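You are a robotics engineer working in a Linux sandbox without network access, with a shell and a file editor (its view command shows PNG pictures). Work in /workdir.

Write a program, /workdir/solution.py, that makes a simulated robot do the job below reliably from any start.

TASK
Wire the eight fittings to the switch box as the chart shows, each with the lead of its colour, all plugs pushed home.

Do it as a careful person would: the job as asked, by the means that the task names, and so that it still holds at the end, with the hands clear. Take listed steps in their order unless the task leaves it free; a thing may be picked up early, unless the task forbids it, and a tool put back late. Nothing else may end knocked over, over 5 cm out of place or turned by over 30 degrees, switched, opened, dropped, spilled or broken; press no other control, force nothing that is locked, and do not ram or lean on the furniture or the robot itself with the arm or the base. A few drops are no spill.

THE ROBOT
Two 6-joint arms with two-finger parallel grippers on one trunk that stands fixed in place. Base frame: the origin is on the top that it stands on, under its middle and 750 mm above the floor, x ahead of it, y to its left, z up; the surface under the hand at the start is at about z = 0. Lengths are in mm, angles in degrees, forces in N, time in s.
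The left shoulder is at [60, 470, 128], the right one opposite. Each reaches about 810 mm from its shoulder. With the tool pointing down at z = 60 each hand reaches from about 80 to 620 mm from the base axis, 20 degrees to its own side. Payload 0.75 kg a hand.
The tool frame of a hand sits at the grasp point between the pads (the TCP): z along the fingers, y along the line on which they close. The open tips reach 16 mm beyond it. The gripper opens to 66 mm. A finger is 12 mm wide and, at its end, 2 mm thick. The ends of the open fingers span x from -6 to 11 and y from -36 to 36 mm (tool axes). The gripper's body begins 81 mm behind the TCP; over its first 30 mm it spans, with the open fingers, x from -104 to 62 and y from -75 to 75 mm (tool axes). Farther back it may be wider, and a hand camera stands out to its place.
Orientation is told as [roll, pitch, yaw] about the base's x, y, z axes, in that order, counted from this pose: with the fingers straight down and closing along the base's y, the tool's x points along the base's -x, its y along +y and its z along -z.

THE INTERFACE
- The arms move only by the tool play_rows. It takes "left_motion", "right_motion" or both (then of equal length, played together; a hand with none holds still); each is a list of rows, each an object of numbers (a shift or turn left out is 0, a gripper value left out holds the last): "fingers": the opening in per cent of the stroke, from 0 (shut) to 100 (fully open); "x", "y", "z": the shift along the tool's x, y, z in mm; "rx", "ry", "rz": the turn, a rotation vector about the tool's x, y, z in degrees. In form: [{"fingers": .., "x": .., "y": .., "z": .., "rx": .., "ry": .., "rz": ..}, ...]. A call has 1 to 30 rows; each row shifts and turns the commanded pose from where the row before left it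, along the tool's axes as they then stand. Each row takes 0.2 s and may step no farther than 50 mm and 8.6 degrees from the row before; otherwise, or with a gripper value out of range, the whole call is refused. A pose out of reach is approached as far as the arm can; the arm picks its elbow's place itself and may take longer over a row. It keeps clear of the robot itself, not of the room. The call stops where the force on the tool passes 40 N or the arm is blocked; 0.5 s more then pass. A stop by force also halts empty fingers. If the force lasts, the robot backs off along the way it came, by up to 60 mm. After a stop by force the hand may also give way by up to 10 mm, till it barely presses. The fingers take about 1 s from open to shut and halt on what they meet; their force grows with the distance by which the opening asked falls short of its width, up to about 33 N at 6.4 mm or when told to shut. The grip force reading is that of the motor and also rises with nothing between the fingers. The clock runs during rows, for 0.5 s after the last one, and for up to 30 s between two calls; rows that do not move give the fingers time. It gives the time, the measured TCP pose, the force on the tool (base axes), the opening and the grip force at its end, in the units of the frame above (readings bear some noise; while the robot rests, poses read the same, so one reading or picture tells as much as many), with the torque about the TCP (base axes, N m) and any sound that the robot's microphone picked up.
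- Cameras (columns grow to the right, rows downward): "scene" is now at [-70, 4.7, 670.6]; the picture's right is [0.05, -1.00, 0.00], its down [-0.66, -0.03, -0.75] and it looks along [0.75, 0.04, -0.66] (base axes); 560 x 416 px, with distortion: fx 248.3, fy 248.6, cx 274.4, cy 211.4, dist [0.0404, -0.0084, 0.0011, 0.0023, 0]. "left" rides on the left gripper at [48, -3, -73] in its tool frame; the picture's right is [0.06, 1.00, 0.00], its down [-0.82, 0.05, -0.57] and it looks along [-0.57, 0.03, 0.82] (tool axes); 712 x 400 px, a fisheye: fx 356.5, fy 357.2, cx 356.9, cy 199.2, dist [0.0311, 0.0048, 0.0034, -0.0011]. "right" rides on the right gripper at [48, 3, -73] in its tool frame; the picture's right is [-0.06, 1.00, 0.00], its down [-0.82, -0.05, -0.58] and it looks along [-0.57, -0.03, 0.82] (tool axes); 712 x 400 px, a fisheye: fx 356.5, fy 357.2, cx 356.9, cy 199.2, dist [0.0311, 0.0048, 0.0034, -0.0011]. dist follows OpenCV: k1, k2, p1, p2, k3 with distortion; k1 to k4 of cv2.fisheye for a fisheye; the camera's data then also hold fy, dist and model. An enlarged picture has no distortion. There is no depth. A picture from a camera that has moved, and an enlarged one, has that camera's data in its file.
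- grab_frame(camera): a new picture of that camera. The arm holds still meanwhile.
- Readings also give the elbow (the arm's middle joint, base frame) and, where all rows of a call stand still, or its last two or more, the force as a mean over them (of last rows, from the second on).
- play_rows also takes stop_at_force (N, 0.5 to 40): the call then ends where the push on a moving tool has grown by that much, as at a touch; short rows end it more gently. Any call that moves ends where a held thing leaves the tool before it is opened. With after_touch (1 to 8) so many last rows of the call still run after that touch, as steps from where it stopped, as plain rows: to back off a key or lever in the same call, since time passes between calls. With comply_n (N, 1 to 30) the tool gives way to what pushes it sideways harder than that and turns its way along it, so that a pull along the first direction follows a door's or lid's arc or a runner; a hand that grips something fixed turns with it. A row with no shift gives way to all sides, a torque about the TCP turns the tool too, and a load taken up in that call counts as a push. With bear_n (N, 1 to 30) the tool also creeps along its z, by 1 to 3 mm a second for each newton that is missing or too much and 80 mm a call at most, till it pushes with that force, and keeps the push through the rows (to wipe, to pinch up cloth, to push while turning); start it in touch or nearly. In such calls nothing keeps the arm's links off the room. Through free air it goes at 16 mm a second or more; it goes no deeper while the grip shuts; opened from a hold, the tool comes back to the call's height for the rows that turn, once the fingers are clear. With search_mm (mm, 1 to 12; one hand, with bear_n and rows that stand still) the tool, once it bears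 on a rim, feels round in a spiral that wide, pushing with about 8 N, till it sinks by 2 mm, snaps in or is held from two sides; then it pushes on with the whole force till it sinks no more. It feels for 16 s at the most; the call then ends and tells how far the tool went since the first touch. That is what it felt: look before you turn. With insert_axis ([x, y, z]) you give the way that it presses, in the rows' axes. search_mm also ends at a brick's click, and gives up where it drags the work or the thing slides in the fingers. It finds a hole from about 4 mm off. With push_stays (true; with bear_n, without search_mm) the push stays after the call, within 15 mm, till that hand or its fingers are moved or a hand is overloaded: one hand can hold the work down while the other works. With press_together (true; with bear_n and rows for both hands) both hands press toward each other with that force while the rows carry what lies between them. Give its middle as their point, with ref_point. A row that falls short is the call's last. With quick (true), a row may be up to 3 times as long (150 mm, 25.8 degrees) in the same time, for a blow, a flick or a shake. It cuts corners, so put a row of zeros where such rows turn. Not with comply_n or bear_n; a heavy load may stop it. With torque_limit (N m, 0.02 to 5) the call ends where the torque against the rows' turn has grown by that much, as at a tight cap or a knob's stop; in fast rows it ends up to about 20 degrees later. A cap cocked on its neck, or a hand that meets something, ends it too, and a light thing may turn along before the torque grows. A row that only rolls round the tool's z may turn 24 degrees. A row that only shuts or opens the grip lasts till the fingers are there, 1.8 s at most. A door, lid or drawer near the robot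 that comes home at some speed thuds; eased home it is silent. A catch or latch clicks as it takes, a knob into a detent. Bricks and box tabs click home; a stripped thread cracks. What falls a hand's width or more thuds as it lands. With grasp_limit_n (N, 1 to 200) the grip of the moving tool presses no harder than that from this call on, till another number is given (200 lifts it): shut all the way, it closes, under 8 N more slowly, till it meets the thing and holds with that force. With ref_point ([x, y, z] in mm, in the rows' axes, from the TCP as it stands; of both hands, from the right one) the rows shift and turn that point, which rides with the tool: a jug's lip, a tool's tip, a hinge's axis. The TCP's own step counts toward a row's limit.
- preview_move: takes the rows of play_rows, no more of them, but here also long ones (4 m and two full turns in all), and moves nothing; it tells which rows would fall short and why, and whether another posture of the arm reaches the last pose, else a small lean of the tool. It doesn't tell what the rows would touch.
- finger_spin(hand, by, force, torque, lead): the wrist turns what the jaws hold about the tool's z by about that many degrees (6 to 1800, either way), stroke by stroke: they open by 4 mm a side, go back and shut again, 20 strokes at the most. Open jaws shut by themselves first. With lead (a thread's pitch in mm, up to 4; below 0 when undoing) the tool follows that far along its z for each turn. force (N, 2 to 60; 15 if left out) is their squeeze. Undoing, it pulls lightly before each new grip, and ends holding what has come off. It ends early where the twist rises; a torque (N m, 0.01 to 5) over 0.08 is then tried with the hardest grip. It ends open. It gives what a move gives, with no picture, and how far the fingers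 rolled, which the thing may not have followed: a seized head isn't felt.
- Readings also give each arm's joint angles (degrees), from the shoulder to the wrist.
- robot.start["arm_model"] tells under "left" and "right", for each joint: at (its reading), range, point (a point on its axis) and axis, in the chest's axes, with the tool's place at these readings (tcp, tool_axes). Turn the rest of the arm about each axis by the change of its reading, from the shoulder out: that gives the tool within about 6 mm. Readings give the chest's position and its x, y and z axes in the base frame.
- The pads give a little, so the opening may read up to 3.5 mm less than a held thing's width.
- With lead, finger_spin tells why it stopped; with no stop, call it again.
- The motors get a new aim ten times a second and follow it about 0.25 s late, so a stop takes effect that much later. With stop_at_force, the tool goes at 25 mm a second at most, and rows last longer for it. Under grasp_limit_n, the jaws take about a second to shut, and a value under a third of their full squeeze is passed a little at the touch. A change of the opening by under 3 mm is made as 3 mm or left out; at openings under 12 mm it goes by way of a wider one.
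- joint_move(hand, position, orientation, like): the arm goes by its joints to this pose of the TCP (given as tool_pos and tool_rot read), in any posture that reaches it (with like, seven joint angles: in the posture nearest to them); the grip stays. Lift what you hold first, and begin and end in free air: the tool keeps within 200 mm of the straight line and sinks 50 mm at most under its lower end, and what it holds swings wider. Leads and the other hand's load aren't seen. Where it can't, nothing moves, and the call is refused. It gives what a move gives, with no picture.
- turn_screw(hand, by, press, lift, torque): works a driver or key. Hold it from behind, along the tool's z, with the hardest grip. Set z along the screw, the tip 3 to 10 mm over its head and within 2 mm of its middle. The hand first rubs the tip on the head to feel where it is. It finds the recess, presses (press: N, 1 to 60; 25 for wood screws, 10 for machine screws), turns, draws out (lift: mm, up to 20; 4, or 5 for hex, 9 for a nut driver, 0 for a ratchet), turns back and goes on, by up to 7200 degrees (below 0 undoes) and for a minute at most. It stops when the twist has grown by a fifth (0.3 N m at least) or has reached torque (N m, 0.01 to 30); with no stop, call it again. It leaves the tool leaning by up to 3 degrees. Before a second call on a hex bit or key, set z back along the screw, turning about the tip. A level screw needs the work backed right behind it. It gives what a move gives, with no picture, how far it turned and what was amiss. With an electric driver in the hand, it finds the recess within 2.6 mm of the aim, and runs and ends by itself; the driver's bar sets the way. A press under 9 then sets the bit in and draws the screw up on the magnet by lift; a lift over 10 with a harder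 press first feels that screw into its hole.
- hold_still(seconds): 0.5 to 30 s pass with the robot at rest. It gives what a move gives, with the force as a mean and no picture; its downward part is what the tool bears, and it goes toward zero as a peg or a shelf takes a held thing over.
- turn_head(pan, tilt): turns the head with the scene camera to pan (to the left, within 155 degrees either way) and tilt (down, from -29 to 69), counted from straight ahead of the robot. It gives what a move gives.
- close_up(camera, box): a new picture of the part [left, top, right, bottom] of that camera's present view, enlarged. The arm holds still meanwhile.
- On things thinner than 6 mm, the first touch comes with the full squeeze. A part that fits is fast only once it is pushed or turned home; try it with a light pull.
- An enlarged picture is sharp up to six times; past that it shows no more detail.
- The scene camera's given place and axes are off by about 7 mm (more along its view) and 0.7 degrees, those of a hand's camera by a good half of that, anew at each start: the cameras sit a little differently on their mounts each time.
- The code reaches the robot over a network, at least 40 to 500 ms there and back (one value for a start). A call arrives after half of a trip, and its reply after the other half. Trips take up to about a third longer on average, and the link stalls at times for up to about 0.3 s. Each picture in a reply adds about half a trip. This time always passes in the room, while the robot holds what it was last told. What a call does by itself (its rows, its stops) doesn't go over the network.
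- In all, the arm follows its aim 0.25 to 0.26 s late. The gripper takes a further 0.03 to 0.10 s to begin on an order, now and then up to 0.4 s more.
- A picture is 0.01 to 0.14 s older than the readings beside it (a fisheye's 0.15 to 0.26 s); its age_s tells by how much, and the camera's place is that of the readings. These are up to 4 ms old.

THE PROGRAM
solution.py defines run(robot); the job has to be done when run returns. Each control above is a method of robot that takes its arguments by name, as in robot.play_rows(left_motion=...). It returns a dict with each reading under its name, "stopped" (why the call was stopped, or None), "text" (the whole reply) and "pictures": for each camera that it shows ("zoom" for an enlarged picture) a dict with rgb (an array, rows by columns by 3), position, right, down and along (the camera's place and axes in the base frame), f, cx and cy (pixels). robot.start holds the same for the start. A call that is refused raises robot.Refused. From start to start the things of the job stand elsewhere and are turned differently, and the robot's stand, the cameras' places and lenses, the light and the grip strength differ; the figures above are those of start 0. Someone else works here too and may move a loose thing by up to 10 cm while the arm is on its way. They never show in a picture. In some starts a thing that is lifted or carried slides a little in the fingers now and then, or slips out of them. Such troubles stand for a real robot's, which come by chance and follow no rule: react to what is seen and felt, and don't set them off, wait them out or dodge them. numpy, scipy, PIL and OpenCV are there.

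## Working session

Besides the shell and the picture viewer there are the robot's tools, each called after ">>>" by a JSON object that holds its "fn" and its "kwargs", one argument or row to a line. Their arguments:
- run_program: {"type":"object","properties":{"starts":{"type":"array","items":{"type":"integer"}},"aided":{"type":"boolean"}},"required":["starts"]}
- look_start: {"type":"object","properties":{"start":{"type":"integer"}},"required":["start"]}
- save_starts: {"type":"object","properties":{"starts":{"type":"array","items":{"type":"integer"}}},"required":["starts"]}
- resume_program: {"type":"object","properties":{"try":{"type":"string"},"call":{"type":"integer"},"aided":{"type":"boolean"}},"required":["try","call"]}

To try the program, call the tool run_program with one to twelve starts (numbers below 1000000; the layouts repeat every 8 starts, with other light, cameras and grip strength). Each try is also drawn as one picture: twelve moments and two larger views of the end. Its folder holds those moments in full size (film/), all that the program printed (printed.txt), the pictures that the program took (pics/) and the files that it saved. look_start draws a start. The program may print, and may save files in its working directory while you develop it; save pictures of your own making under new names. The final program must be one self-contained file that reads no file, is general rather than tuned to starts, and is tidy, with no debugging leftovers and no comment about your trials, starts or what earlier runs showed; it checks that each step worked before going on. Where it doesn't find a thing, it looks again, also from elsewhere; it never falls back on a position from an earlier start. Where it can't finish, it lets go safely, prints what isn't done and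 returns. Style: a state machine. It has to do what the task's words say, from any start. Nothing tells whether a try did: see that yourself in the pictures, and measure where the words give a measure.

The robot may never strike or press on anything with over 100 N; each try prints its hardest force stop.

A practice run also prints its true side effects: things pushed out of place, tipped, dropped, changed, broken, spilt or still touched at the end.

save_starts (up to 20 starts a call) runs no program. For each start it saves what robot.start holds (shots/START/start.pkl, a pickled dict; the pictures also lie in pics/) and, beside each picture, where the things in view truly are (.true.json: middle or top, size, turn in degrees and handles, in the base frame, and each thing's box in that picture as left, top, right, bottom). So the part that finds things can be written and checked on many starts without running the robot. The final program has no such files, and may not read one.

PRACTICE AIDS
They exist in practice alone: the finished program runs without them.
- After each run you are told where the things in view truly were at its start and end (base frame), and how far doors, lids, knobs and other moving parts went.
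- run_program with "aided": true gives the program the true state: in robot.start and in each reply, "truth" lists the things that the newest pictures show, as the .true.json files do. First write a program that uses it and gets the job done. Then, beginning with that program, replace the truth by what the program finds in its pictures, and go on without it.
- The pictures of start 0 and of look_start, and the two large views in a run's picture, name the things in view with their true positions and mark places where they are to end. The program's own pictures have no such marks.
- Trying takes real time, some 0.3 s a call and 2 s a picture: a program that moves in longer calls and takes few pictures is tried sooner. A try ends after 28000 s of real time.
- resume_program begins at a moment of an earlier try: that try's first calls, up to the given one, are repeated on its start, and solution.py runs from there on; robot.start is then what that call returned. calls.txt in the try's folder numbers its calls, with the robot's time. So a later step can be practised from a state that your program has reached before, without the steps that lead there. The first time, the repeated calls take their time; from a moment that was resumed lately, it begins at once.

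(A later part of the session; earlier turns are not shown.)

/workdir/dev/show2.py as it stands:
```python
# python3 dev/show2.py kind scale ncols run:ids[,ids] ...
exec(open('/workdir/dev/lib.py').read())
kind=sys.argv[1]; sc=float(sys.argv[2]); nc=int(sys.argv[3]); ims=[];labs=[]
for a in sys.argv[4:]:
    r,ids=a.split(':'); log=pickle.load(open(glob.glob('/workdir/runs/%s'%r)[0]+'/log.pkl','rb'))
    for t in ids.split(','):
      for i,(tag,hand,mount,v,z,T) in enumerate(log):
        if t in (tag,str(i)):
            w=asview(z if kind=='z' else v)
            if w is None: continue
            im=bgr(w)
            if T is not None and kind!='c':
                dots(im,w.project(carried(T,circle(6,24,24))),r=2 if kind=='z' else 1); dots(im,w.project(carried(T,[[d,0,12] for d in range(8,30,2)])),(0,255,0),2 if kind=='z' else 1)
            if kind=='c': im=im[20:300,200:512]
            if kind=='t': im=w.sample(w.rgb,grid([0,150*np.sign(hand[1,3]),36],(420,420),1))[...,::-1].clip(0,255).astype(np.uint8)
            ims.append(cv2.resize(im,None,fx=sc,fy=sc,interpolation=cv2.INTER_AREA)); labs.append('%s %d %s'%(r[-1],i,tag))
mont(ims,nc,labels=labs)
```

```bash
cd /workdir; sed -i 's/circle(6,24,24)/[[6*np.cos(a),6*np.sin(a),24] for a in np.arange(0,6.28,.26)]/' dev/show2.py; python3 dev/show2.py t 1 4 022_start10:overview; python3 dev/brief.py runs/022_start16 runs/022_start9 runs/022_start14 | cut -c1-330
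```

```text
== runs/022_start16
58.1 YELLOW (1, 5)  BLOWER #13 1.00 z25 lean2 b90 tilt-20. e86 k2.7 * P15 z36.4
115.9 YELLOW (1, 4)  4 #18 1.00 z26 lean16 b15 tilt0. e79 k2.6 * P15 z36.3
166.1 WHITE (1, 2)  STERN LIGHT #24 1.00 z25 lean1 b90 tilt0. e114 k1.9 * P16 z36.8
208.3 WHITE (1, 3)  6 #29 0.99 z27 lean16 b166 tilt-10. e112 k1.6 k2.5 * P15 z36.4
276.8 BLUE (1, 1)  CAMERA #36 1.00 z25 lean0 b90 tilt0. e66 k0.5 k2.8 * P18 z36.4
332.7 BLUE (1, 0)  2 #42 1.00 z25 lean1 b18 tilt0. e87 k1.9 * P16 z37.0
377.9 RED (1, 6)  RADIO #48 1.00 z25 lean1 b90 tilt0. e114 k2.4 * P18 z36.4
419.9 RED (1, 7)  8 #53 0.99 z25 lean1 b165 tilt-25. e115 k2.0 * P16 z36.2
72.6 BROWN (-1, 3)  BILGE PUMP #59 0.96 z25 lean1 b-90 tilt-45. e-106 (#61 carry 0.76) (#61 carry 0.71) (#62 enter 0.73) (#62 enter 0.76) k2.6 P20 P21 (#63 seat 0.77) (#63 seat 0.76) P23 P25 (#64 seat 0.70) (#64 seat 0.66)  TROUBLE the BROWN plug is not seen in the hand z39.6
539.0 BROWN BILGE PUMP  BILGE PUMP #66 0.66 z31 lean5 #67 0.73 z34 lean6 #68 0.69 z38 lean7  TROUBLE the BROWN plug is not where it stood 
558.3 BROWN (-1, 2)  3 #70 0.97 z26 lean15 b-16 tilt-40. e-89 k0.6 k0.9 k2.8 * P18 z36.4
638.1 GREY (-1, 4)  BOW LIGHT #77 1.00 z24 lean0 b-90 tilt-10. e-90 k1.7 k1.9 * P17 (#82 seat 0.80) (#82 seat 0.80) z36.5
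689.4 GREY (-1, 5)  HORN #83 1.00 z24 lean0 b-171 tilt-20. e-103 k0.4 k2.0 z46.9
476.3 GREY HORN  7 #89 0.92 z47 lean15 b-112 tilt-40. e-93 k1.7 k0.9 k0.8 k1.4 k2.6 * P17 z36.4
747.2 PURPLE (-1, 6)  SOUNDER #99 1.00 z24 lean0 b-90 tilt-35. e-86 k0.9 k-0.9 k1.0 k-3.7 k2.4 * P15 z36.3
950.8 PURPLE (-1, 7)  1 #108 0.99 z23 lean0 b-168 tilt-35. e-87 k2.0 * P16 z36.4
1003.8 ORANGE (-1, 1)  HORN #114 0.98 z25 lean0 b-90 tilt-20. e-114 k0.4 k1.2 k1.6 k1.3 k0.1 k0.2 k1.7 k0.3  TROUBLE the ORANGE plug does not go into HORN k4.5 z24.9
1167.1 ORANGE (-1, 1)  HORN #129 0.99 z25 lean1 b-105 tilt-20. e-114 k1.3 k1.9 P18 P20 P21 P24  TROUBLE the ORANGE plug does not go home in HORN z39.7
1251.2 ORANGE HORN  HORN #137 1.00 z40 lean2 b-116 tilt-20. e-116 P16 P20 P20 P21  TROUBLE the ORANGE plug does not go home in HORN z38.8
1289.2 ORANGE HORN  HORN #142 0.99 z40 lean3 b-116 tilt-20. e-116 P17 P19 P21 P22  TROUBLE the ORANGE plug does not go home in HORN z39.1
1328.8 ORANGE (-1, 0)  5 #147 0.98 z30 lean15 b-11 tilt-45. e-92 k-0.2 k-0.0 k-0.0 k-0.3 k0.6 k-0.5 k0.3 k0.2  TROUBLE the ORANGE plug does not go into 5 k-0.3 k-0.4 k-0.4 k-1.1 k-0.1 (#165 enter 0.72) (#165 enter 0.72) k3.9 z25.8
1569.9 ORANGE (-1, 0)  5 #167 0.48 z26 lean6 #168 0.51 z23 lean10 #169 0.50 z12 lean7  TROUBLE the ORANGE plug is not where it stood 
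== runs/022_start9
51.8 YELLOW (1, 5)  BLOWER #12 1.00 z24 lean1 b90 tilt-20. e86 k1.5 k1.3 k1.3 k0.6 k3.0 * P17 z36.4
161.3 YELLOW (1, 4)  4 #21 0.98 z26 lean15 b15 tilt-5. e79 k2.2 * P17 z36.4
202.6 WHITE (1, 2)  STERN LIGHT #27 1.00 z26 lean1 b90 tilt0. e114 k1.5 k1.8 P18 * P17 (#32 seat 0.82) (#32 seat 0.82) z36.6
259.6 WHITE (1, 3)  6 #33 1.00 z27 lean13 b162 tilt-15. e112 k1.2 k1.3 k1.3 k0.4 k0.4 k1.0 k0.7 k1.7  TROUBLE the WHITE plug does not go into 6 k3.7 z27.5
406.5 WHITE (1, 3)  6 #48 0.43 z26 lean20 #49 0.55 z18 lean15 #50 0.48 z22 lean16  TROUBLE the WHITE plug is not where it stood 
423.1 BLUE (1, 1)  CAMERA #52 1.00 z26 lean1 b90 tilt0. e66 k2.4 * P17 z36.2
463.0 BLUE (1, 0)  2 #57 1.00 z26 lean3 b21 tilt0. e87 k1.8 k1.5 k0.2 k2.5 * P17 z36.3
536.5 RED (1, 6)  RADIO #66 0.99 z25 lean0 b90 tilt0. e114 k2.9 * P16 z36.2
576.3 RED (1, 7)  8 #71 1.00 z25 lean0 b-180 tilt-25. e115 k1.0 k1.7 k2.1 P16 P19 P20 P19 (#78 seat 0.53) (#78 seat 0.68)  TROUBLE the RED plug is not seen in the hand z24.1
662.9 RED 8  8 #80 1.00 z43 lean5 b115 tilt-25. e125 P20 P20 P22 P21  TROUBLE the RED plug does not go home in 8 z38.8
698.6 RED 8  8 #85 1.00 z40 lean4 b115 tilt-25. e125 * P14 z36.3
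66.0 BROWN (-1, 3)  BILGE PUMP #89 0.98 z25 lean1 b-90 tilt-25. e-86 k1.0 k1.5 k0.3 k0.9 k1.0 k0.4 k1.0 k0.9  TROUBLE the BROWN plug does not go into BILGE PUMP k5.3 z26.7
884.1 BROWN (-1, 3)  BILGE PUMP #104 0.97 z25 lean1 b-84 tilt-25. e-86 k1.6 k1.3 k0.7 k0.5 k1.4 k0.6 k0.6 k0.5  TROUBLE the BROWN plug does not go into BILGE PUMP k7.9 z24.2
1017.4 BROWN (-1, 3)  BILGE PUMP #119 0.97 z25 lean1 b-83 tilt-25. e-86 k1.3 k3.2 P16 P19 * P18 z36.7
1081.7 BROWN (-1, 2)  3 #126 0.97 z27 lean12 b-15 tilt-15. e-79 k0.9 k1.6 k2.4 P19 P21 * z36.8
1156.6 GREY (-1, 4)  BOW LIGHT #134 0.99 z24 lean3 b-90 tilt0. e-90 k0.9 k2.9 * P16 (#139 seat 0.83) (#139 seat 0.83) z36.5
1210.1 GREY (-1, 5)  7 #140 1.00 z24 lean2 b-171 tilt-35. e-103 k1.3 k2.1 * P17 z36.3
1267.0 PURPLE (-1, 6)  SOUNDER #147 1.00 z24 lean0 b-90 tilt-10. e-76 k1.6 k1.4 k0.4 k2.6 * P18 z36.5
1350.7 PURPLE (-1, 7)  1 #155 0.99 z25 lean0 b-162 tilt-10. e-87 k2.5 * P15 z36.5
1392.7 ORANGE (-1, 1)  HORN #161 0.98 z25 lean2 b-90 tilt0. e-114 k2.7 * P16 z36.3
1432.2 ORANGE (-1, 0)  5 #166 0.97 z29 lean14 b-22 tilt-25. e-82 k0.3 k1.5 k1.1 k0.5 k1.9 * P16 z36.6
== runs/022_start14
53.8 YELLOW (1, 5)  BLOWER #12 1.00 z25 lean1 b90 tilt-25. e76 k1.7 k0.8 k1.1 k1.0 k3.8 * P12 z36.4
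152.5 YELLOW (1, 4)  4 #21 0.99 z26 lean15 b15 tilt-5. e79 k2.1 P19 * P21 z36.6
198.1 WHITE (1, 2)  STERN LIGHT #27 1.00 z25 lean2 b90 tilt0. e114 k1.9 * P15 z36.5
240.3 WHITE (1, 3)  6 #32 1.00 z26 lean12 b162 tilt-20. e112 k1.6 k1.6 k2.3 * P15 z36.3
310.7 BLUE (1, 1)  CAMERA #40 1.00 z25 lean1 b93 tilt-5. e66 k1.7 k1.6 k2.0 * P18 z36.6
375.9 BLUE (1, 0)  2 #47 1.00 z25 lean1 b15 tilt0. e87 k2.0 * P18 z36.3
417.6 RED (1, 6)  RADIO #53 0.99 z25 lean0 b90 tilt0. e114 k2.0 * P17 z36.5
460.4 RED (1, 7)  8 #58 1.00 z24 lean0 b165 tilt-30. e105 k1.7 k0.7 k0.4 k1.9 * P16 z36.3
68.1 BROWN (-1, 3)  BILGE PUMP #67 0.97 z25 lean1 b-90 tilt-25. e-86 k0.8 k1.9 P18 * P21 z36.2
595.6 BROWN (-1, 2)  3 #73 0.97 z26 lean10 b-12 tilt-10. e-79 k1.6 k0.8 k0.9 k-1.3 k1.2 k0.7 k2.1 * P16 z36.3
719.7 GREY (-1, 4)  BOW LIGHT #85 0.99 z25 lean3 b-90 tilt0. e-90 (#87 carry 0.77) (#87 carry 0.77) k2.7 * P16 (#89 seat 0.84) (#89 seat 0.84) z36.7
763.8 GREY (-1, 5)  7 #90 1.00 z24 lean2 b-168 tilt-35. e-103 k0.7 k0.8 k2.6 * P14 z36.5
843.5 PURPLE (-1, 6)  SOUNDER #98 1.00 z24 lean0 b-90 tilt-10. e-66 k1.8 k1.1 k0.2 k1.3 k1.6 k1.3 k1.8 * P13 z36.5
966.9 PURPLE (-1, 7)  1 #109 1.00 z24 lean1 b-165 tilt-10. e-87 k2.4 * P14 z36.3
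1009.1 ORANGE (-1, 1)  HORN #115 0.98 z25 lean3 b-90 tilt0. e-114 k2.5 * P17 z36.5
1047.6 ORANGE (-1, 0)  5 #120 0.98 z27 lean13 b-21 tilt-25. e-72 k0.9 k1.9 * P14 z36.3
```

View /workdir/tmp/m.png

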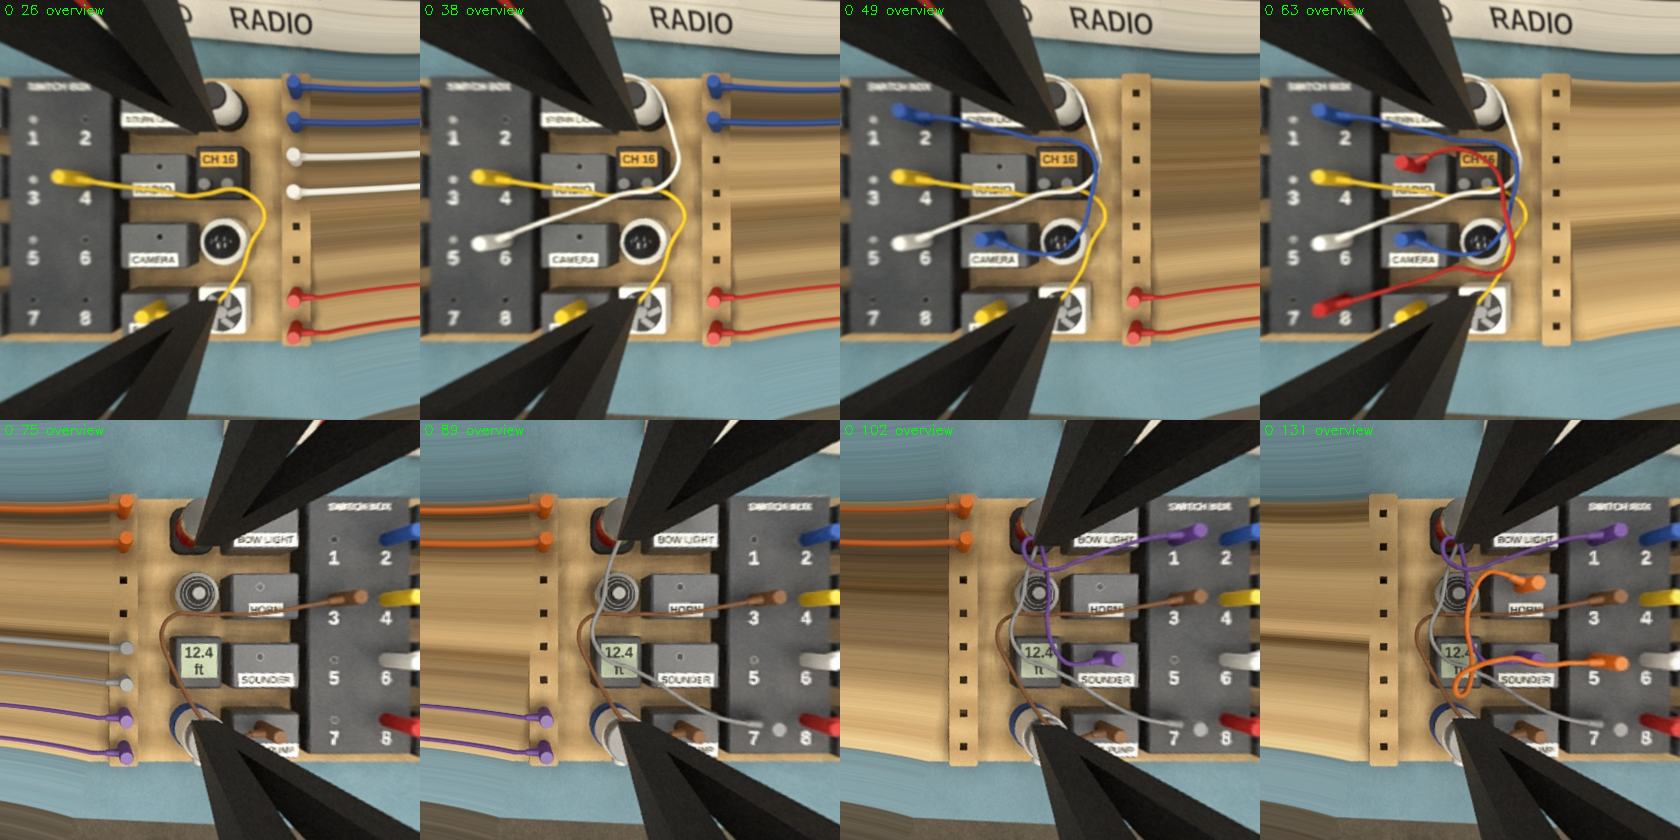

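```bash
cd /workdir; sed -n '/    def enter/,/    def recover/p' runs/021_start2/solution.py; sed -n '/    def enter/,/    def recover/p' runs/019_start4/solution.py; grep -n -A42 "locate t .* YELLOW (1, 5)" runs/022_start9/log.txt | cut -c1-170
```

```text
18:locate t 51.8 YELLOW (1, 5) -> BLOWER
19-    [12] marks 9 corr [0.  0.4 0.  0.  0.  0. ]
20-    [12] top 1.00 [ 52.8 234.2  24.2] [-0.4  1.1] off [-0.8 -0.3 -0.8] [-0.4  1.1  0. ]
21-    boot 90
22-grasp t 69.6
23-    plan left 2.1 [   0.  -20. -160.] end 86 want 66
24-    trim t 72.3 [ 51.7 235.1  70.2] [ -0.4 -21.  -70. ] F [0.6, -0.5, 1.8] w 28.0 1.3
25-    trim t 75.5 [ 52.5 233.9  48.3] [ -0.6 -21.3 -69.6] F [0.4, 0.5, -0.3] w 28.0 0.6
26-    grip t 77.3 [ 52.4 233.8  48.3] [ -0.6 -21.3 -69.6] F [-0.4, 0.3, 0.9] w 12.5 12.5
27-carry t 79.3
28-    [13] marks 3 corr [ 0.   0.1  0.  -0.  -0.  -0. ]
29-    [13] top 0.99 [ 52.7 234.8  38.6] [0.5 0.7] off [ 1.4  0.3 -0.9] [ 0.8 -0.8  0. ]
30-    [14] marks 8 corr [0.3 0.2 0.5 0.  0.  0.1]
31-    [14] top 0.99 [ 94.9 100.1  79.3] [ 0.5 -0.1] off [-0.2 -0.  -0.2] [0.1 0.1 0. ]
32-enter t 83.3
33-    [15] marks 8 corr [ 0.  -0.6 -0.1 -0.  -0.  -0.1]
34-    [15] top 1.00 [97.  98.7 50.3] [-0.2 -0.1] off [ 0.1 -0.1  0. ] [-0.2 -0.   0. ]
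35-    sink 39.0 [97.2 98.  38.7] F [1.8, -0.4, 0.0]
36-    trim t 95.7 [95.6 98.4 71.3] [  0.2 -20.3 -75. ] F [-1.8, 1.3, -0.3] w 12.5 1.9
37-    sink 30.5 [ 96.7 100.8  35. ] F [-3.5, 1.9, 3.5]
38-    peck 1.5 [-0.3  0.8 -1.5]
39-    [16] marks 7 corr [-0.1  0.2 -0.2  0.   0.  -0. ]
40-    [16] top 1.00 [97.5 99.7 51.9] [-1.6  2.4] off [-0.6 -0.4  0.1] [-1.8  2.5  0. ]
41-    sink 39.0 [ 95.9 100.1  36.5] F [-3.3, 2.0, -0.3]
42-    sink 39.0 [98.3 98.6 42.2] F [3.6, -2.0, 0.0]
43-    sink 39.0 [99.1 98.6 40.8] F [1.3, -0.4, 0.8]
44-    trim t 114.3 [96.6 99.5 75.3] [  0.3 -20.4 -74.3] F [-2.4, 0.7, -0.2] w 12.5 0.5
45-    sink 30.5 [97.6 99.5 35.2] F [-1.3, 0.9, 2.7]
46-    peck 1.3 [ 0.6 -0.5 -1.3]
47-    [17] marks 6 corr [-0.2 -0.2  0.  -0.   0.   0. ]
48-    [17] top 1.00 [ 99.1 100.8  53.9] [ 0.4 -0.1] off [0.1 0.2 0.1] [ 0.8 -0.3  0. ]
49-    sink 39.0 [ 98.1 101.4  38.3] F [-3.0, 1.5, -1.1]
50-    trim t 128.0 [99.3 97.9 72.2] [ -0.4 -17.9 -73.8] F [1.0, -0.1, 0.5] w 12.5 0.2
51-    sink 30.5 [97.2 99.2 35.2] F [-0.4, 0.7, 3.4]
52-    peck 1.3 [-1.1 -0.8 -1.3]
53-    [18] marks 7 corr [ 0.4  0.3 -0.1  0.  -0.   0. ]
54-    [18] top 1.00 [ 96.3 100.5  51.6] [ 0.9 -1.2] off [0.2 0.1 0.3] [ 0.4 -1.  -0. ]
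55-    sink 39.0 [ 96.6 101.2  38.4] F [0.6, 0.2, -0.1]
56-    trim t 134.7 [97.1 98.9 71.5] [ -0.2 -18.2 -74. ] F [0.6, 0.2, -0.1] w 12.8 0.2
57-    sink 30.5 [97.4 99.8 35.9] F [0.7, 0.4, 0.9]
58-    peck 0.6 [ 1.1 -1.3 -0.6]
59-    [19] marks 8 corr [-0.2  0.  -0.   0.   0.  -0. ]
60-    [19] top 1.00 [95.2 99.1 52.4] [-0.3 -0.2] off [-0. -0. -0.] [ 0.1 -0.1  0. ]
```

```bash
cd /workdir; cat dev/an_peck.py dev/an_slide.py dev/an_seat.py; tail -5 runs/022_start10/calls.txt | cut -c1-300; ls runs/022_start10/pics | wc -l; du -sh runs; df -h /workdir | tail -1
```

```text
exec(open('/workdir/dev/lib.py').read())
import re
D=[]
for d in sys.argv[1:]:
    for l in open(d+'/log.txt'):
        if l.startswith('locate'): goal=l.split('->')[1].strip()
        m=re.match(r'\s+sink 30.5 \[(.*?)\] F \[(.*?)\]',l)
        if m and goal in SOCKETS:
            p=np.array(m[1].split(),float)-SOCKETS[goal]; F=np.array(m[2].split(','),float)
            if length(p[:2])<10: D.append([*p,*F,np.sign(SOCKETS[goal][1])])
D=np.array(D)
cv2.imwrite('tmp/m.png',np.hstack([scatter(length(D[:,:2]),-D[:,2],D[:,5],'depth vs lateral, F'),scatter(D[:,5],-D[:,2],np.minimum(length(D[:,:2]),3),'depth vs F, lateral'),scatter(D[:,0],D[:,1]*D[:,6],-D[:,2],'y*side vs x, depth')]))
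import sys,re,numpy as np
for d in sys.argv[1:]:
    o=[]; touched=False
    for l in open(d+'/log.txt'):
        if re.match('[a-z_]+ t ',l): st=l.split()[0]
        if l.startswith('locate'): name=' '.join(l.split()[3:]); touched=False; n=0
        if ' peck ' in l or 'press t' in l: touched=True
        m=re.search(r'\[(\d+)\] top (\S+) .* off \[(.*?)\] \[(.*?)\]',l)
        if m and st in('carry','enter','insert') and not touched:
            a=np.array(m[3].split(),float); r=np.array(m[4].split(),float)
            if np.linalg.norm(a)>(3 if n==0 else 1.5) or np.linalg.norm(r)>4: o.append(f'   {name} #{m[1]} n{n} {m[2]} {a} {r}')
            n+=1
    print(d); print('\n'.join(o))
exec(open('/workdir/dev/lib.py').read())
import re
np.set_printoptions(precision=1)
for r in sys.argv[1:]:
    log=pickle.load(open(r+'/log.pkl','rb')); txt=open(r+'/log.txt').read().split('\nlocate t')[1:]
    for t in txt:
        goal=t.split('\n')[0].split('-> ')[1]; col=t.split()[1]
        if 'insert t' not in t: continue
        ins=t.split('insert t')[1].split('\nre')[0]; ids=[int(i) for i in re.findall(r'\[(\d+)\] top',ins)]
        h0,T0=log[ids[0]][1],log[ids[0]][5]; h2,T2=log[ids[-1]][1],log[ids[-1]][5]; held=inverse(h0)@T0
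        az=heading(h2[:3,1])-90; R=turn(az*UP)   # along the direction the camera looks
        e=lambda T:(carried(T,-5*UP)-SOCKETS[goal])@R+5*UP
        m=re.search(r'trim t \S+ \[(.*?)\] \[(.*?)\]',ins); Ht=pose(np.array(m[1].split(),float),from_angles(np.array(m[2].split(),float)))
        print('%-7s %-11s'%(col,goal),'ok ' if re.search(r"snap'\]\n    press",ins.split('press')[0]+'press') else 'BAD','trimmed',e(Ht@held),'end by old hold',e(h2@held),'seen',e(T2),'lean',(np.degrees(T2[:3,2])@R)[:2],'tilt %.0f'%to_angles(Ht[:3,:3])[1])
768 1084.8 s play_rows
769 1087.1 s play_rows
770 1090.1 s play_rows
771 1090.2 s grab_frame
772 1094.8 s play_rows
498
2.9G	runs
/dev/vda        252G  4.5G   77G   6% /
```

```bash
cd /workdir; sed -n '/    def insert/,/    def recover/p' runs/021_start2/solution.py | head -70; grep -h -A14 "^insert t" runs/021_start2/log.txt | cut -c1-150 | head -70; python3 dev/an_seat.py runs/021_start{2,3,4,5} 2>&1 | cut -c1-170 | head -70
```

```text
    def insert(self):
        arm, plug = self.arm, self.plug
        self.measure()
        socket, tip = self.end[:3, 3], carried(self.held, -PIN_LENGTH * UP)
        arm.go(raised(self.end @ inverse(self.held), PIN_LENGTH + 4), pace=8)
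        self.look()
        arm.trim(tip, socket, 0.6)
        arm.go(raised(arm.hand, socket[2] - carried(arm.hand, tip)[2] - 7), pace=3)
        for force in (16, 22, 28):
            arm.press(tip, max(0, carried(arm.hand, tip)[2] - socket[2] + PIN_LENGTH), force)
            if "snap" in arm.reply["text"]:
                break
        arm.relax()
        plug.pose, plug.place = self.measure(), plug.goal
        plug.home = True
        return self.release

    def release(self):
        self.arm.grip(26)
        self.arm.go(self.arm.highest(self.arm.hand, 45), pace=10)
        return self.choose

    def recover(self):
insert t 67.9
    [15] marks 13 corr [-0.1  0.1  0.2  0.  -0.1 -0. ]
    [15] top 0.99 [25.1 99.8 78.3] [-0.2  0.2] off [-0.  -0.1  0. ] [-0.2  0.1 -0. ]
    [16] marks 11 corr [-0.1  0.5 -0.3  0.   0.   0. ]
    trim t 72.2 [26.3 99.7 71.4] [   0.    -9.  -114.3] F [1.2, -1.3, 0.6] w 12.5 0.6
    !! 77.0 None ['heard: snap']
    press t 77.0 [26.1 99.6 58.4] [   0.2   -9.1 -114.2] F [-0.2, 1.5, 17.2] w 12.5 1.0
    [17] marks 7 corr [-0.2  0.   0.1 -0.  -0.  -0. ]
    [17] top 1.00 [ 27.  100.   36.5] [-0.1  0.9] off [-0.2 -0.   0.1] [-0.2  1.2 -0. ]
release t 78.1
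    chart clearance 56
    grip t 80.0 [27.  99.  58.9] [   0.4   -9.2 -114.2] F [0.9, -0.6, 0.2] w 26.4 26.4
locate t 82.2 BLUE (1, 0) -> 2
    [18] marks 10 corr [ 0.3 -0.1  0.1 -0.  -0.   0. ]
    [18] top 1.00 [-121.9  234.3   26.1] [-8.1 -6.9] off [-0.7 -0.6  2.1] [-8.1 -6.9  0. ]
--
insert t 98.7
    [20] marks 14 corr [-0.1 -0.6 -0.1 -0.   0.   0. ]
    [20] top 1.00 [-94.6  24.8 101.9] [ 0.3 -0.1] off [-0.2 -0.  -0.1] [ 0.   0.2 -0. ]
    [21] marks 8 corr [ 0.  -0.  -0.  -0.  -0.1  0. ]
    trim t 108.8 [-89.1  29.2  72.9] [ -1.6 -29.2 -81.8] F [-0.3, 0.7, -0.2] w 12.5 1.2
    !! 113.6 None ['heard: snap']
    press t 113.6 [-89.5  28.   58.3] [ -2.  -29.5 -81.1] F [-1.2, 2.5, 20.0] w 12.5 1.0
    [22] marks 6 corr [-0.2  0.   0.2 -0.  -0.   0. ]
    [22] top 0.99 [-89.9  25.6  36.2] [1.4 0.3] off [0.2 0.1 0.1] [ 0.4 -0.2 -0. ]
release t 114.8
    chart clearance 55
    grip t 116.6 [-89.2  27.8  58.1] [ -2.  -29.6 -81. ] F [-0.6, 0.8, -0.3] w 25.5 25.5
    [23] marks 22 corr [ 0.2  0.2  0.2  0.  -0.   0.1]
locate t 121.8 RED (1, 6) -> RADIO
    [24] marks 9 corr [-0.2  0.2  0.5 -0.   0.  -0. ]
--
insert t 139.8
    [26] marks 10 corr [-0.3  0.1 -0.6  0.1  0.1 -0. ]
    [26] top 0.99 [-46.6  98.8  77.1] [-0.1 -0.6] off [ 0.1 -0.   0. ] [-0.1 -0.1  0. ]
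    [27] marks 5 corr [ 0.2  0.1  0.2 -0.  -0.   0. ]
    trim t 149.4 [-40.5  97.2  70.2] [ -0.4 -10.8 -64.8] F [0.8, -0.4, -0.3] w 12.5 0.9
    !! 154.2 None ['heard: snap']
    press t 154.2 [-41.8  97.5  56.3] [ -0.3 -10.8 -65.1] F [-1.7, 1.4, 19.3] w 12.5 1.0
    [28] marks 5 corr [ 0.1 -0.2  0.1 -0.  -0.   0. ]
    [28] top 0.99 [-43.  100.1  36.3] [0.2 0.4] off [ 0.  -0.1  0. ] [-0.6 -0.1 -0. ]
release t 155.3
    chart clearance 56
    grip t 157.2 [-40.2  96.1  56.8] [ -0.1 -11.3 -65.2] F [-0.5, -0.1, 0.5] w 26.4 26.4
locate t 159.4 RED (1, 7) -> 8
    [29] marks 4 corr [ 0.  -0.1  0.1 -0.  -0.  -0. ]
    [29] top 0.99 [122.3 234.7  26.3] [ 9.3 -5.8] off [-0.3  0.2  2.3] [ 9.4 -5.9  0. ]
--
insert t 180.7
    [31] marks 12 corr [-0.1  0.3  0.3  0.1 -0.  -0.1]
    [31] top 0.97 [ 89.9  25.4 102.9] [-0.3 -0.2] off [0. 0. 0.] [ 0.   0.1 -0. ]
    [32] marks 6 corr [ 0.2  0.  -0.3 -0.   0.1  0. ]
    trim t 188.0 [89.5 26.9 70.1] [  0.2 -27.8 -84.8] F [1.4, -1.1, 0.3] w 12.5 0.5
    !! 192.8 None ['heard: snap']
    press t 192.8 [89.2 27.5 57.1] [ -0.  -28.  -84.5] F [1.1, 0.0, 16.7] w 12.5 1.0
    [33] marks 6 corr [-0.2 -0.2  0.1 -0.   0.  -0. ]
    [33] top 0.97 [90.1 26.2 36.4] [-0.2  0.2] off [-0.1  0.   0. ] [-0.1 -0.1 -0. ]
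release t 194.0
    chart clearance 51
    grip t 195.8 [89.5 28.1 57.9] [  0.2 -27.8 -84.6] F [-3.6, 2.2, -1.0] w 25.5 25.5
    [34] marks 23 corr [ 0.2 -0.2 -0.2  0.   0.   0. ]
locate t 200.5 WHITE (1, 2) -> STERN LIGHT
    [35] marks 9 corr [-0.1  0.1 -0.1  0.  -0.  -0. ]
--
insert t 213.5
    [37] marks 9 corr [ 0.   0.2  0.  -0.  -0.   0. ]
    [37] top 0.95 [-116.2   99.1   80.7] [ 0.9 -0.6] off [ 0.5  0.2 -0.1] [ 0.5 -1.1  0. ]
    [38] marks 8 corr [ 0.  -0.1  0.  -0.  -0.  -0. ]
    trim t 223.2 [-111.8   98.3   72.3] [ -1.5  -6.6 -65.1] F [0.6, -0.7, -0.4] w 12.5 0.4
    !! 227.9 None ['heard: snap']
Traceback (most recent call last):
  File "/workdir/dev/an_seat.py", line 5, in <module>
    log=pickle.load(open(r+'/log.pkl','rb')); txt=open(r+'/log.txt').read().split('\nlocate t')[1:]
EOFError: Ran out of input
```

```bash
cd /workdir; ls -la runs/02[01]*/log.pkl runs/019*/log.pkl; for r in runs/019_start* runs/020_start* runs/021_start*; do echo $r; python3 dev/an_seat.py $r 2>/dev/null | cut -c1-170; done | head -120
```

```text
-rw-r--r-- 1 agent agent  10262178 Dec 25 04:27 runs/019_start3/log.pkl
-rw-r--r-- 1 agent agent  10262178 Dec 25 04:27 runs/019_start4/log.pkl
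-rw-r--r-- 1 agent agent  10262178 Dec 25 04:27 runs/019_start5/log.pkl
-rw-r--r-- 1 agent agent  10262178 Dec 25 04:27 runs/019_start7/log.pkl
-rw-r--r-- 1 agent agent  19101882 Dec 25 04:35 runs/020_start2/log.pkl
-rw-r--r-- 1 agent agent  19102037 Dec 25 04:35 runs/020_start3/log.pkl
-rw-r--r-- 1 agent agent  19102037 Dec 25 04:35 runs/020_start4/log.pkl
-rw-r--r-- 1 agent agent  18246753 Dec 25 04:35 runs/020_start5/log.pkl
-rw-r--r-- 1 agent agent  10261658 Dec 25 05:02 runs/021_start2/log.pkl
-rw-r--r-- 1 agent agent 182880100 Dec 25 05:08 runs/021_start3/log.pkl
-rw-r--r-- 1 agent agent 182880100 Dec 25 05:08 runs/021_start4/log.pkl
-rw-r--r-- 1 agent agent 168243410 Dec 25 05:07 runs/021_start5/log.pkl
runs/019_start3
runs/019_start4
runs/019_start5
runs/019_start7
runs/020_start2
BLUE    CAMERA      BAD trimmed [-0.5 -0.1 11.7] end by old hold [ 0.7 -1.2 41.6] seen [ 0.7 -1.2 41.6] lean [-0.1 -0.1] tilt -9
runs/020_start3
WHITE   STERN LIGHT BAD trimmed [ 0.  -0.5 13.1] end by old hold [-0.2 -1.4 43.1] seen [-0.2 -1.4 43.1] lean [0.3 0. ] tilt -2
runs/020_start4
WHITE   STERN LIGHT BAD trimmed [-0.5  0.1 13. ] end by old hold [ 0.   0.9 42.6] seen [ 0.   0.9 42.6] lean [0.6 0.1] tilt -0
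runs/020_start5
BLUE    CAMERA      BAD trimmed [ 0.4 -0.  12.4] end by old hold [ 1.1 -0.3 42.1] seen [ 1.1 -0.3 42.1] lean [-3.2  0.3] tilt 3
runs/021_start2
runs/021_start3
WHITE   STERN LIGHT ok  trimmed [ 0.1  0.3 12.8] end by old hold [ 0.4 -0.1 -0.4] seen [ 0.3  0.  -0.1] lean [ 0.2 -0.2] tilt -2
WHITE   6           ok  trimmed [-0.3 -0.1 11.5] end by old hold [ 0.1  0.  -0.5] seen [ 0.3 -0.  -0.2] lean [-1.1  0.3] tilt -15
YELLOW  BLOWER      ok  trimmed [ 0.4 -0.3 11.9] end by old hold [ 0.2  0.  -0.5] seen [ 0.6 -0.2 -0.3] lean [-0.8  0.1] tilt -20
YELLOW  4           BAD trimmed [ 0.4  0.4 11.7] end by old hold [ 2.5 -0.2 -4.7] seen [ 4.4  0.3 -9. ] lean [ 2.8 -3.9] tilt -5
BLUE    CAMERA      ok  trimmed [ 0.2 -0.2 13.6] end by old hold [ 0.1  0.  -0.4] seen [ 0.2 -0.1 -0.2] lean [-0.1 -0.1] tilt 0
BLUE    2           ok  trimmed [-0.6 -0.3 12. ] end by old hold [ 0.1 -0.4 -0.1] seen [ 0.2 -0.3  0.1] lean [-0.7 -0.5] tilt 1
RED     RADIO       ok  trimmed [-0.5 -0.2 13.6] end by old hold [ 0.3  0.1 -0.5] seen [-0.1  0.  -0.3] lean [0.4 0.3] tilt 1
RED     8           ok  trimmed [-0.4  0.  12.1] end by old hold [-0.2  0.1 -0.3] seen [ 0.1  0.  -0.3] lean [-0.7  0.7] tilt -25
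BROWN   BILGE PUMP  BAD trimmed [ 0.1  0.2 13.5] end by old hold [ 5.7 -1.9  6.4] seen [ 1.7 -1.9  8.9] lean [9.1 2. ] tilt -29
BROWN   3           ok  trimmed [ 0.2 -1.  14.8] end by old hold [ 0.2  0.5 -0.5] seen [-0.   0.3 -0.3] lean [0.  0.5] tilt -15
GREY    BOW LIGHT   ok  trimmed [-0.5 -0.2 11.5] end by old hold [ 0.9  0.3 -0.6] seen [-0.2  0.3 -0.1] lean [2.8 0.1] tilt -1
GREY    7           ok  trimmed [ 0.3 -0.2 12.4] end by old hold [ 1.   0.1 -0.2] seen [0.1 0.3 0. ] lean [ 2.4 -0.9] tilt -36
ORANGE  HORN        ok  trimmed [ 0.3 -0.2 10.6] end by old hold [ 0.3  0.1 -0.5] seen [-0.2  0.2 -0.4] lean [1.  0.1] tilt -2
ORANGE  5           ok  trimmed [ 0.6 -1.1 15. ] end by old hold [ 0.6  0.4 -0.5] seen [ 0.2  0.2 -0.3] lean [1.1 0.4] tilt -30
PURPLE  SOUNDER     BAD trimmed [-0.2  0.  11. ] end by old hold [1.1 0.2 1.4] seen [0.3 0.3 2.1] lean [ 2.9 -0. ] tilt -16
PURPLE  1           ok  trimmed [-0.5  0.1 12. ] end by old hold [-0.3  0.6 -0.8] seen [-0.3  0.6 -0.6] lean [-0.1 -0.1] tilt -15
runs/021_start4
WHITE   STERN LIGHT ok  trimmed [-0.4 -0.5 11.3] end by old hold [ 0.2  0.  -0.2] seen [ 0.  -0.  -0.1] lean [-0.1 -0.2] tilt -0
WHITE   6           ok  trimmed [-1.1 -1.4  9.8] end by old hold [ 0.3 -0.1 -0.3] seen [ 0.2 -0.  -0.1] lean [-0.5 -0.3] tilt -14
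YELLOW  BLOWER      ok  trimmed [-0.1  0.3 15.1] end by old hold [-0.1  0.3 -0.1] seen [-0.5  0.2  0.3] lean [-0.4 -0.2] tilt -21
YELLOW  4           ok  trimmed [ 0.2  0.5 13.2] end by old hold [-0.1  0.2 -0.3] seen [ 0.2  0.1 -0.2] lean [-0.5  0.1] tilt -5
BLUE    CAMERA      ok  trimmed [-0.5 -0.2 12.8] end by old hold [ 0.3  0.1 -0.4] seen [ 0.4  0.  -0.3] lean [-0.   0.6] tilt 1
BLUE    2           ok  trimmed [ 0.4  0.1 13.5] end by old hold [ 0.4  0.2 -0.5] seen [ 0.2  0.1 -0.3] lean [0.2 0.1] tilt -1
RED     RADIO       ok  trimmed [-0.1 -0.  14.2] end by old hold [ 0.1  0.  -0.3] seen [-0.1  0.  -0.2] lean [ 0.6 -0.1] tilt 1
RED     8           ok  trimmed [-1.2 -0.8 12.8] end by old hold [-0.   0.  -0.2] seen [ 0.1 -0.1 -0.2] lean [-0.4 -0. ] tilt -24
BROWN   BILGE PUMP  BAD trimmed [ 0.7 -1.3 12.5] end by old hold [ 1.   0.4 -0.5] seen [ 0.1  0.6 -0.2] lean [0.8 0.3] tilt -24
BROWN   3           BAD trimmed [-0.1 -0.5 13.2] end by old hold [ 7.7 -1.7  5.8] seen [ 1.7 -2.8 13.2] lean [-0.5  4.8] tilt -15
GREY    BOW LIGHT   ok  trimmed [ 0.2 -0.1 12.6] end by old hold [-0.   0.4 -0.5] seen [ 0.1  0.3 -0.5] lean [-0.3  0.2] tilt -1
GREY    7           ok  trimmed [ 0.9  0.2 16.3] end by old hold [ 0.3  0.1 -0.3] seen [ 0.2  0.1 -0.3] lean [-0.3 -0.8] tilt -35
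ORANGE  HORN        ok  trimmed [-0.4  0.1 14.5] end by old hold [-0.2  0.2 -0.2] seen [-0.3  0.3 -0.2] lean [-0.1 -0.1] tilt -2
ORANGE  5           ok  trimmed [-0.  -0.1 14.8] end by old hold [ 0.6  0.6 -0.2] seen [ 0.2  0.3 -0.1] lean [2.5 0.7] tilt -30
PURPLE  SOUNDER     BAD trimmed [-0.4  0.1 14.5] end by old hold [ 4.1 -1.9  5.6] seen [ 1.2 -1.8  8.8] lean [9.  0.9] tilt -16
PURPLE  1           ok  trimmed [-0.4 -0.2 11.4] end by old hold [-0.3  0.6 -0.2] seen [-0.2  0.6 -0.2] lean [-0.2 -0.6] tilt -10
runs/021_start5
BLUE    CAMERA      ok  trimmed [-0.   0.  14.7] end by old hold [ 0.3  0.2 -0.3] seen [ 0.3  0.1 -0.2] lean [ 0.2 -0. ] tilt 1
BLUE    2           ok  trimmed [-0.   1.5 12.8] end by old hold [ 0.1  0.1 -0.4] seen [ 0.3 -0.  -0.2] lean [-0.1 -0.1] tilt -3
RED     RADIO       ok  trimmed [ 0.6  0.8 11.7] end by old hold [ 0.4  0.1 -1.3] seen [-0.2  0.1 -0.1] lean [ 1.2 -0.3] tilt -0
RED     8           ok  trimmed [-1.8  0.1 12.4] end by old hold [ 0.2  0.2 -0.5] seen [-0.1  0.1 -0.2] lean [0.3 0.7] tilt -24
WHITE   STERN LIGHT ok  trimmed [-0.3 -0.9 13.5] end by old hold [ 0.2 -0.4 -0.3] seen [ 0.1 -0.2 -0. ] lean [ 0.3 -0.4] tilt -0
WHITE   6           ok  trimmed [ 0.4  0.1 12.9] end by old hold [-0.2  0.1 -0.4] seen [ 0.2 -0.  -0.1] lean [-1.6  0.8] tilt -15
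YELLOW  BLOWER      BAD trimmed [ 0.3  0.2 15.4] end by old hold [10.1  5.3 -3.2] seen [ 4.4 12.1 -1.5] lean [ 4.5 -9.2] tilt -21
YELLOW  4           ok  trimmed [-0.  -0.2 11.6] end by old hold [ 0.2 -0.3 -0.4] seen [-0.  -0.1 -0.1] lean [-0.3  0.2] tilt -6
ORANGE  HORN        ok  trimmed [ 0.5  0.9 15. ] end by old hold [ 0.1  0.3 -1. ] seen [-0.2  0.4 -0.3] lean [ 0.4 -0.2] tilt -2
PURPLE  SOUNDER     ok  trimmed [-2.   1.8  9.6] end by old hold [-1.3  0.7 -0.2] seen [-0.2  0.3  0.2] lean [-3.   0.7] tilt -9
PURPLE  1           BAD trimmed [-0.2 -0.3 12.6] end by old hold [ 1.5  0.7 -2.8] seen [0.1 0.5 4. ] lean [3.8 0.7] tilt -24
BROWN   BILGE PUMP  BAD trimmed [ 0.4 -0.4 12.6] end by old hold [ 1.1  0.2 -1.5] seen [-0.2  0.3  0.3] lean [ 4.1 -0.2] tilt -23
GREY    BOW LIGHT   ok  trimmed [ 0.2  0.5 11.9] end by old hold [-0.4 -0.1 -0.3] seen [-0.5  0.2 -0.1] lean [ 0.3 -0.3] tilt -2
GREY    7           ok  trimmed [-0.5 -0.8  8.2] end by old hold [-0.3  0.1 -0.6] seen [ 0.2  0.2 -0.3] lean [-1.4  0.6] tilt -35
```

```bash
cd /workdir; grep -A48 "locate t 1328.8" runs/022_start16/log.txt | cut -c1-150; python3 dev/an_peck.py runs/022_start*
```

```text
locate t 1328.8 ORANGE (-1, 0) -> 5
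    [147] marks 10 corr [ 0.2  0.2 -0.1  0.  -0.   0. ]
    [147] top 0.98 [-131.4 -236.7   30.3] [  9.  -12.6] off [ 1.7 -8.9  5.3] [-9.1 12.8  0. ]
    boot -11
grasp t 1331.5
    plan right 10.5 [  0. -45. 150.] end -92 want -62
    trim t 1338.0 [-124.6 -243.4   79.2] [ -6.9 -61.4 143.5] F [0.5, 0.3, 1.2] w 27.7 1.0
    trim t 1340.1 [-126.6 -243.8   52.3] [ -7.3 -60.2 143.9] F [0.3, -0.4, 0.5] w 27.7 1.0
    grip t 1341.8 [-126.4 -241.4   52.8] [ -7.8 -60.5 144.2] F [1.9, 1.7, 3.2] w 12.9 12.9
carry t 1343.9
    [148] marks 0 corr [0. 0. 0. 0. 0. 0.]
    [148] top 0.99 [-129.  -233.7   40.7] [ -4.  -10.1] off [ 4.1 -0.2 -5.5] [ -0.1 -13.    0. ]
    [149] marks 0 corr [0. 0. 0. 0. 0. 0.]
    [149] top 1.00 [ 24.5 -24.8  76. ] [2.  0.2] off [ 0.1 -0.6 -0.4] [-1.5 -0.2 -0. ]
enter t 1349.3
    [150] marks 4 corr [-0.   0.1  0.1  0.  -0.  -0. ]
    [150] top 1.00 [ 30.8 -26.4  52.7] [ 0.1 -0. ] off [0.3 0.1 0. ] [0.1 0.1 0. ]
    sink 39.0 [ 30.4 -27.9  38.4] F [-0.3, -1.0, 1.1]
    trim t 1363.1 [ 28.5 -31.2  76.2] [ 12.2 -56.6  47.9] F [-0.9, -0.3, -0.4] w 12.1 0.7
    sink 30.5 [ 28.9 -25.4  36.7] F [-1.9, -0.5, 4.1]
    peck -0.2 [-1.1  0.6  0.2]
    [151] marks 4 corr [ 0.  -0.3  0.1 -0.  -0.  -0. ]
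    [151] top 1.00 [ 31.1 -26.   54.5] [0.  0.1] off [ 0.1 -0.1 -0. ] [-0.3  0.1  0. ]
    sink 39.0 [ 30.5 -27.1  38.8] F [-2.3, -1.0, 0.4]
    trim t 1377.9 [ 30.1 -31.7  75.7] [ 10.8 -56.9  49.1] F [1.5, 1.2, -1.1] w 12.1 1.6
    sink 30.5 [ 30.6 -27.4  36.5] F [-1.8, -0.8, 2.4]
    peck -0.0 [ 0.6 -1.4  0. ]
    [152] marks 4 corr [-0.  -0.   0.1  0.  -0.  -0. ]
    [152] top 1.00 [ 30.2 -27.6  51.3] [0.8 0. ] off [-0.4 -0.2 -0. ] [-0.4  0.2 -0. ]
    sink 39.0 [ 30.3 -27.6  42.1] F [0.6, 0.5, 0.4]
    sink 39.0 [ 30.2 -27.8  40.7] F [1.2, 0.2, 0.8]
    sink 39.0 [ 29.8 -27.9  39.9] F [-0.1, -1.0, 0.5]
    trim t 1396.3 [ 30.9 -31.5  79.8] [ 13.3 -57.3  46. ] F [0.2, 0.1, 1.1] w 12.1 0.3
    sink 30.5 [ 30.6 -25.1  36.5] F [-0.6, -0.6, 0.3]
    peck -0.0 [-0.7  0.9  0. ]
    [153] marks 5 corr [ 0.  -0.   0.2  0.   0.  -0. ]
    [153] top 1.00 [ 30.8 -25.5  56.1] [-0.2 -0.4] off [ 0.  -0.1  0. ] [-0.4  0.2 -0. ]
    sink 39.0 [ 30.3 -26.2  42.2] F [-1.7, -2.6, -0.5]
    sink 39.0 [ 29.7 -26.5  39.9] F [-1.5, -2.7, -0.6]
    trim t 1407.8 [ 28.4 -30.   79.2] [  9.8 -57.6  50.2] F [1.8, 1.4, 0.2] w 12.1 0.2
    sink 30.5 [ 29.7 -24.6  36.8] F [-0.9, -2.0, 2.9]
    peck -0.3 [0.4 0.3 0.3]
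    [154] marks 4 corr [ 0.3 -0.4 -0.8 -0.1 -0.  -0. ]
    [154] top 1.00 [ 29.9 -26.2  52.4] [ 0.  -0.3] off [ 0.2  0.  -0. ] [-0.1  0.1  0. ]
    sink 39.0 [ 29.3 -26.7  40.3] F [-1.8, -1.4, 0.6]
    trim t 1422.6 [ 28.6 -32.3  75.6] [  6.4 -56.6  53.7] F [-1.0, -0.5, -0.8] w 12.1 1.7
    sink 30.5 [ 29.5 -26.8  35.9] F [-3.0, -1.3, 5.5]
    peck 0.6 [ 0.2  0.3 -0.6]
    [155] marks 4 corr [-0.2  0.2  0.5  0.1  0.   0. ]
```

View /workdir/tmp/m.png

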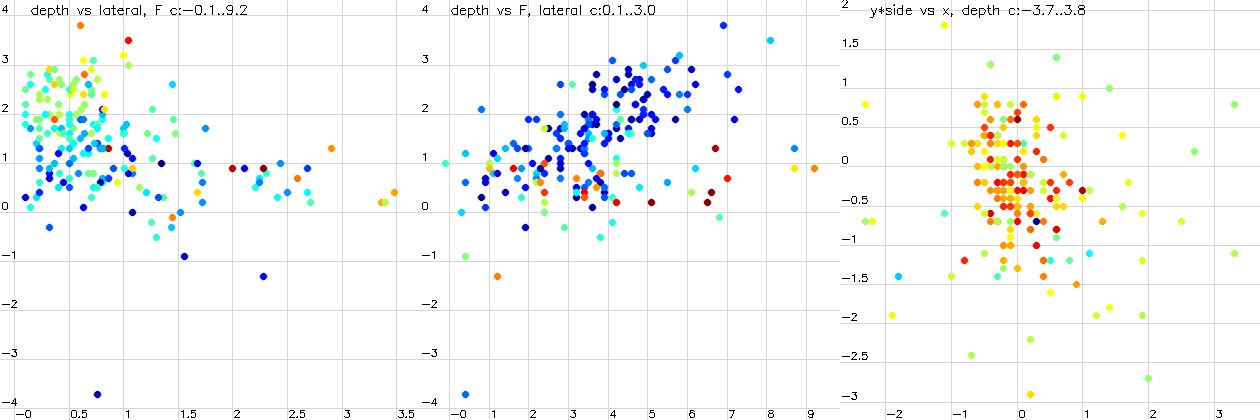

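```bash
cd /workdir; python3 dev/show2.py z 0.42 5 022_start16:66,67,68,167,168,169 022_start9:48,49,50 021_start3:66; cat dev/geo.py | head -40
```

```text
import numpy as np, cv2, json
from scipy.spatial.transform import Rotation as Rot
R0=np.diag([-1.,1.,-1.])
def rpy2R(r): return Rot.from_euler('xyz',r,degrees=True).as_matrix()@R0
def R2rpy(R): return Rot.from_matrix(R@R0).as_euler('xyz',degrees=True)
def load(path):
    j=json.load(open(path+'.json')); j['rgb']=cv2.imread(path+'.png')[:,:,::-1].copy(); return j
def camR(p):
    R=np.array([p['right'],p['down'],p['along']],float).T
    u,s,v=np.linalg.svd(R); return u@v
def K(p): return np.array([[p['f'],0,p['cx']],[0,p.get('fy',p['f']),p['cy']],[0,0,1.]])
def rays_c(p,uv):
    uv=np.asarray(uv,float).reshape(-1,1,2)
    m=p.get('model')
    if m=='fisheye': n=cv2.fisheye.undistortPoints(uv,K(p),np.array(p['dist'],float))
    elif m=='radial': n=cv2.undistortPoints(uv,K(p),np.array(p['dist'],float))
    else: n=cv2.undistortPoints(uv,K(p),None)
    n=n.reshape(-1,2); return np.c_[n,np.ones(len(n))]
def proj_c(p,X):
    X=np.asarray(X,float); sh=X.shape[:-1]; X=X.reshape(-1,3); m=p.get('model')
    if m=='fisheye':
        r=np.hypot(X[:,0],X[:,1])+1e-12; t=np.arctan2(r,X[:,2]); k=p['dist']; t2=t*t
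        d=t*(1+t2*(k[0]+t2*(k[1]+t2*(k[2]+t2*k[3]))))/r; x=X[:,0]*d; y=X[:,1]*d
    else:
        x=X[:,0]/X[:,2]; y=X[:,1]/X[:,2]
        if m=='radial':
            k1,k2,p1,p2,k3=p['dist']; r2=x*x+y*y; g=1+r2*(k1+r2*(k2+r2*k3))
            x,y=x*g+2*p1*x*y+p2*(r2+2*x*x), y*g+p1*(r2+2*y*y)+2*p2*x*y
    return np.stack([p['f']*x+p['cx'],p.get('fy',p['f'])*y+p['cy']],-1).reshape(sh+(2,))
def proj(p,X): return proj_c(p,(np.asarray(X,float)-p['position'])@camR(p))
def on_z(p,uv,z):
    d=rays_c(p,uv)@camR(p).T; o=np.array(p['position']); return o+d*((z-o[2])/d[:,2])[:,None]
def ortho(p,z,x0,x1,y0,y1,s):
    X,Y=np.meshgrid(np.arange(x0,x1,1/s),np.arange(y0,y1,1/s),indexing='ij')
    uv=proj(p,np.stack([X,Y,X*0+z],-1)).astype(np.float32)
    return cv2.remap(p['rgb'],uv[...,0],uv[...,1],cv2.INTER_CUBIC)
```

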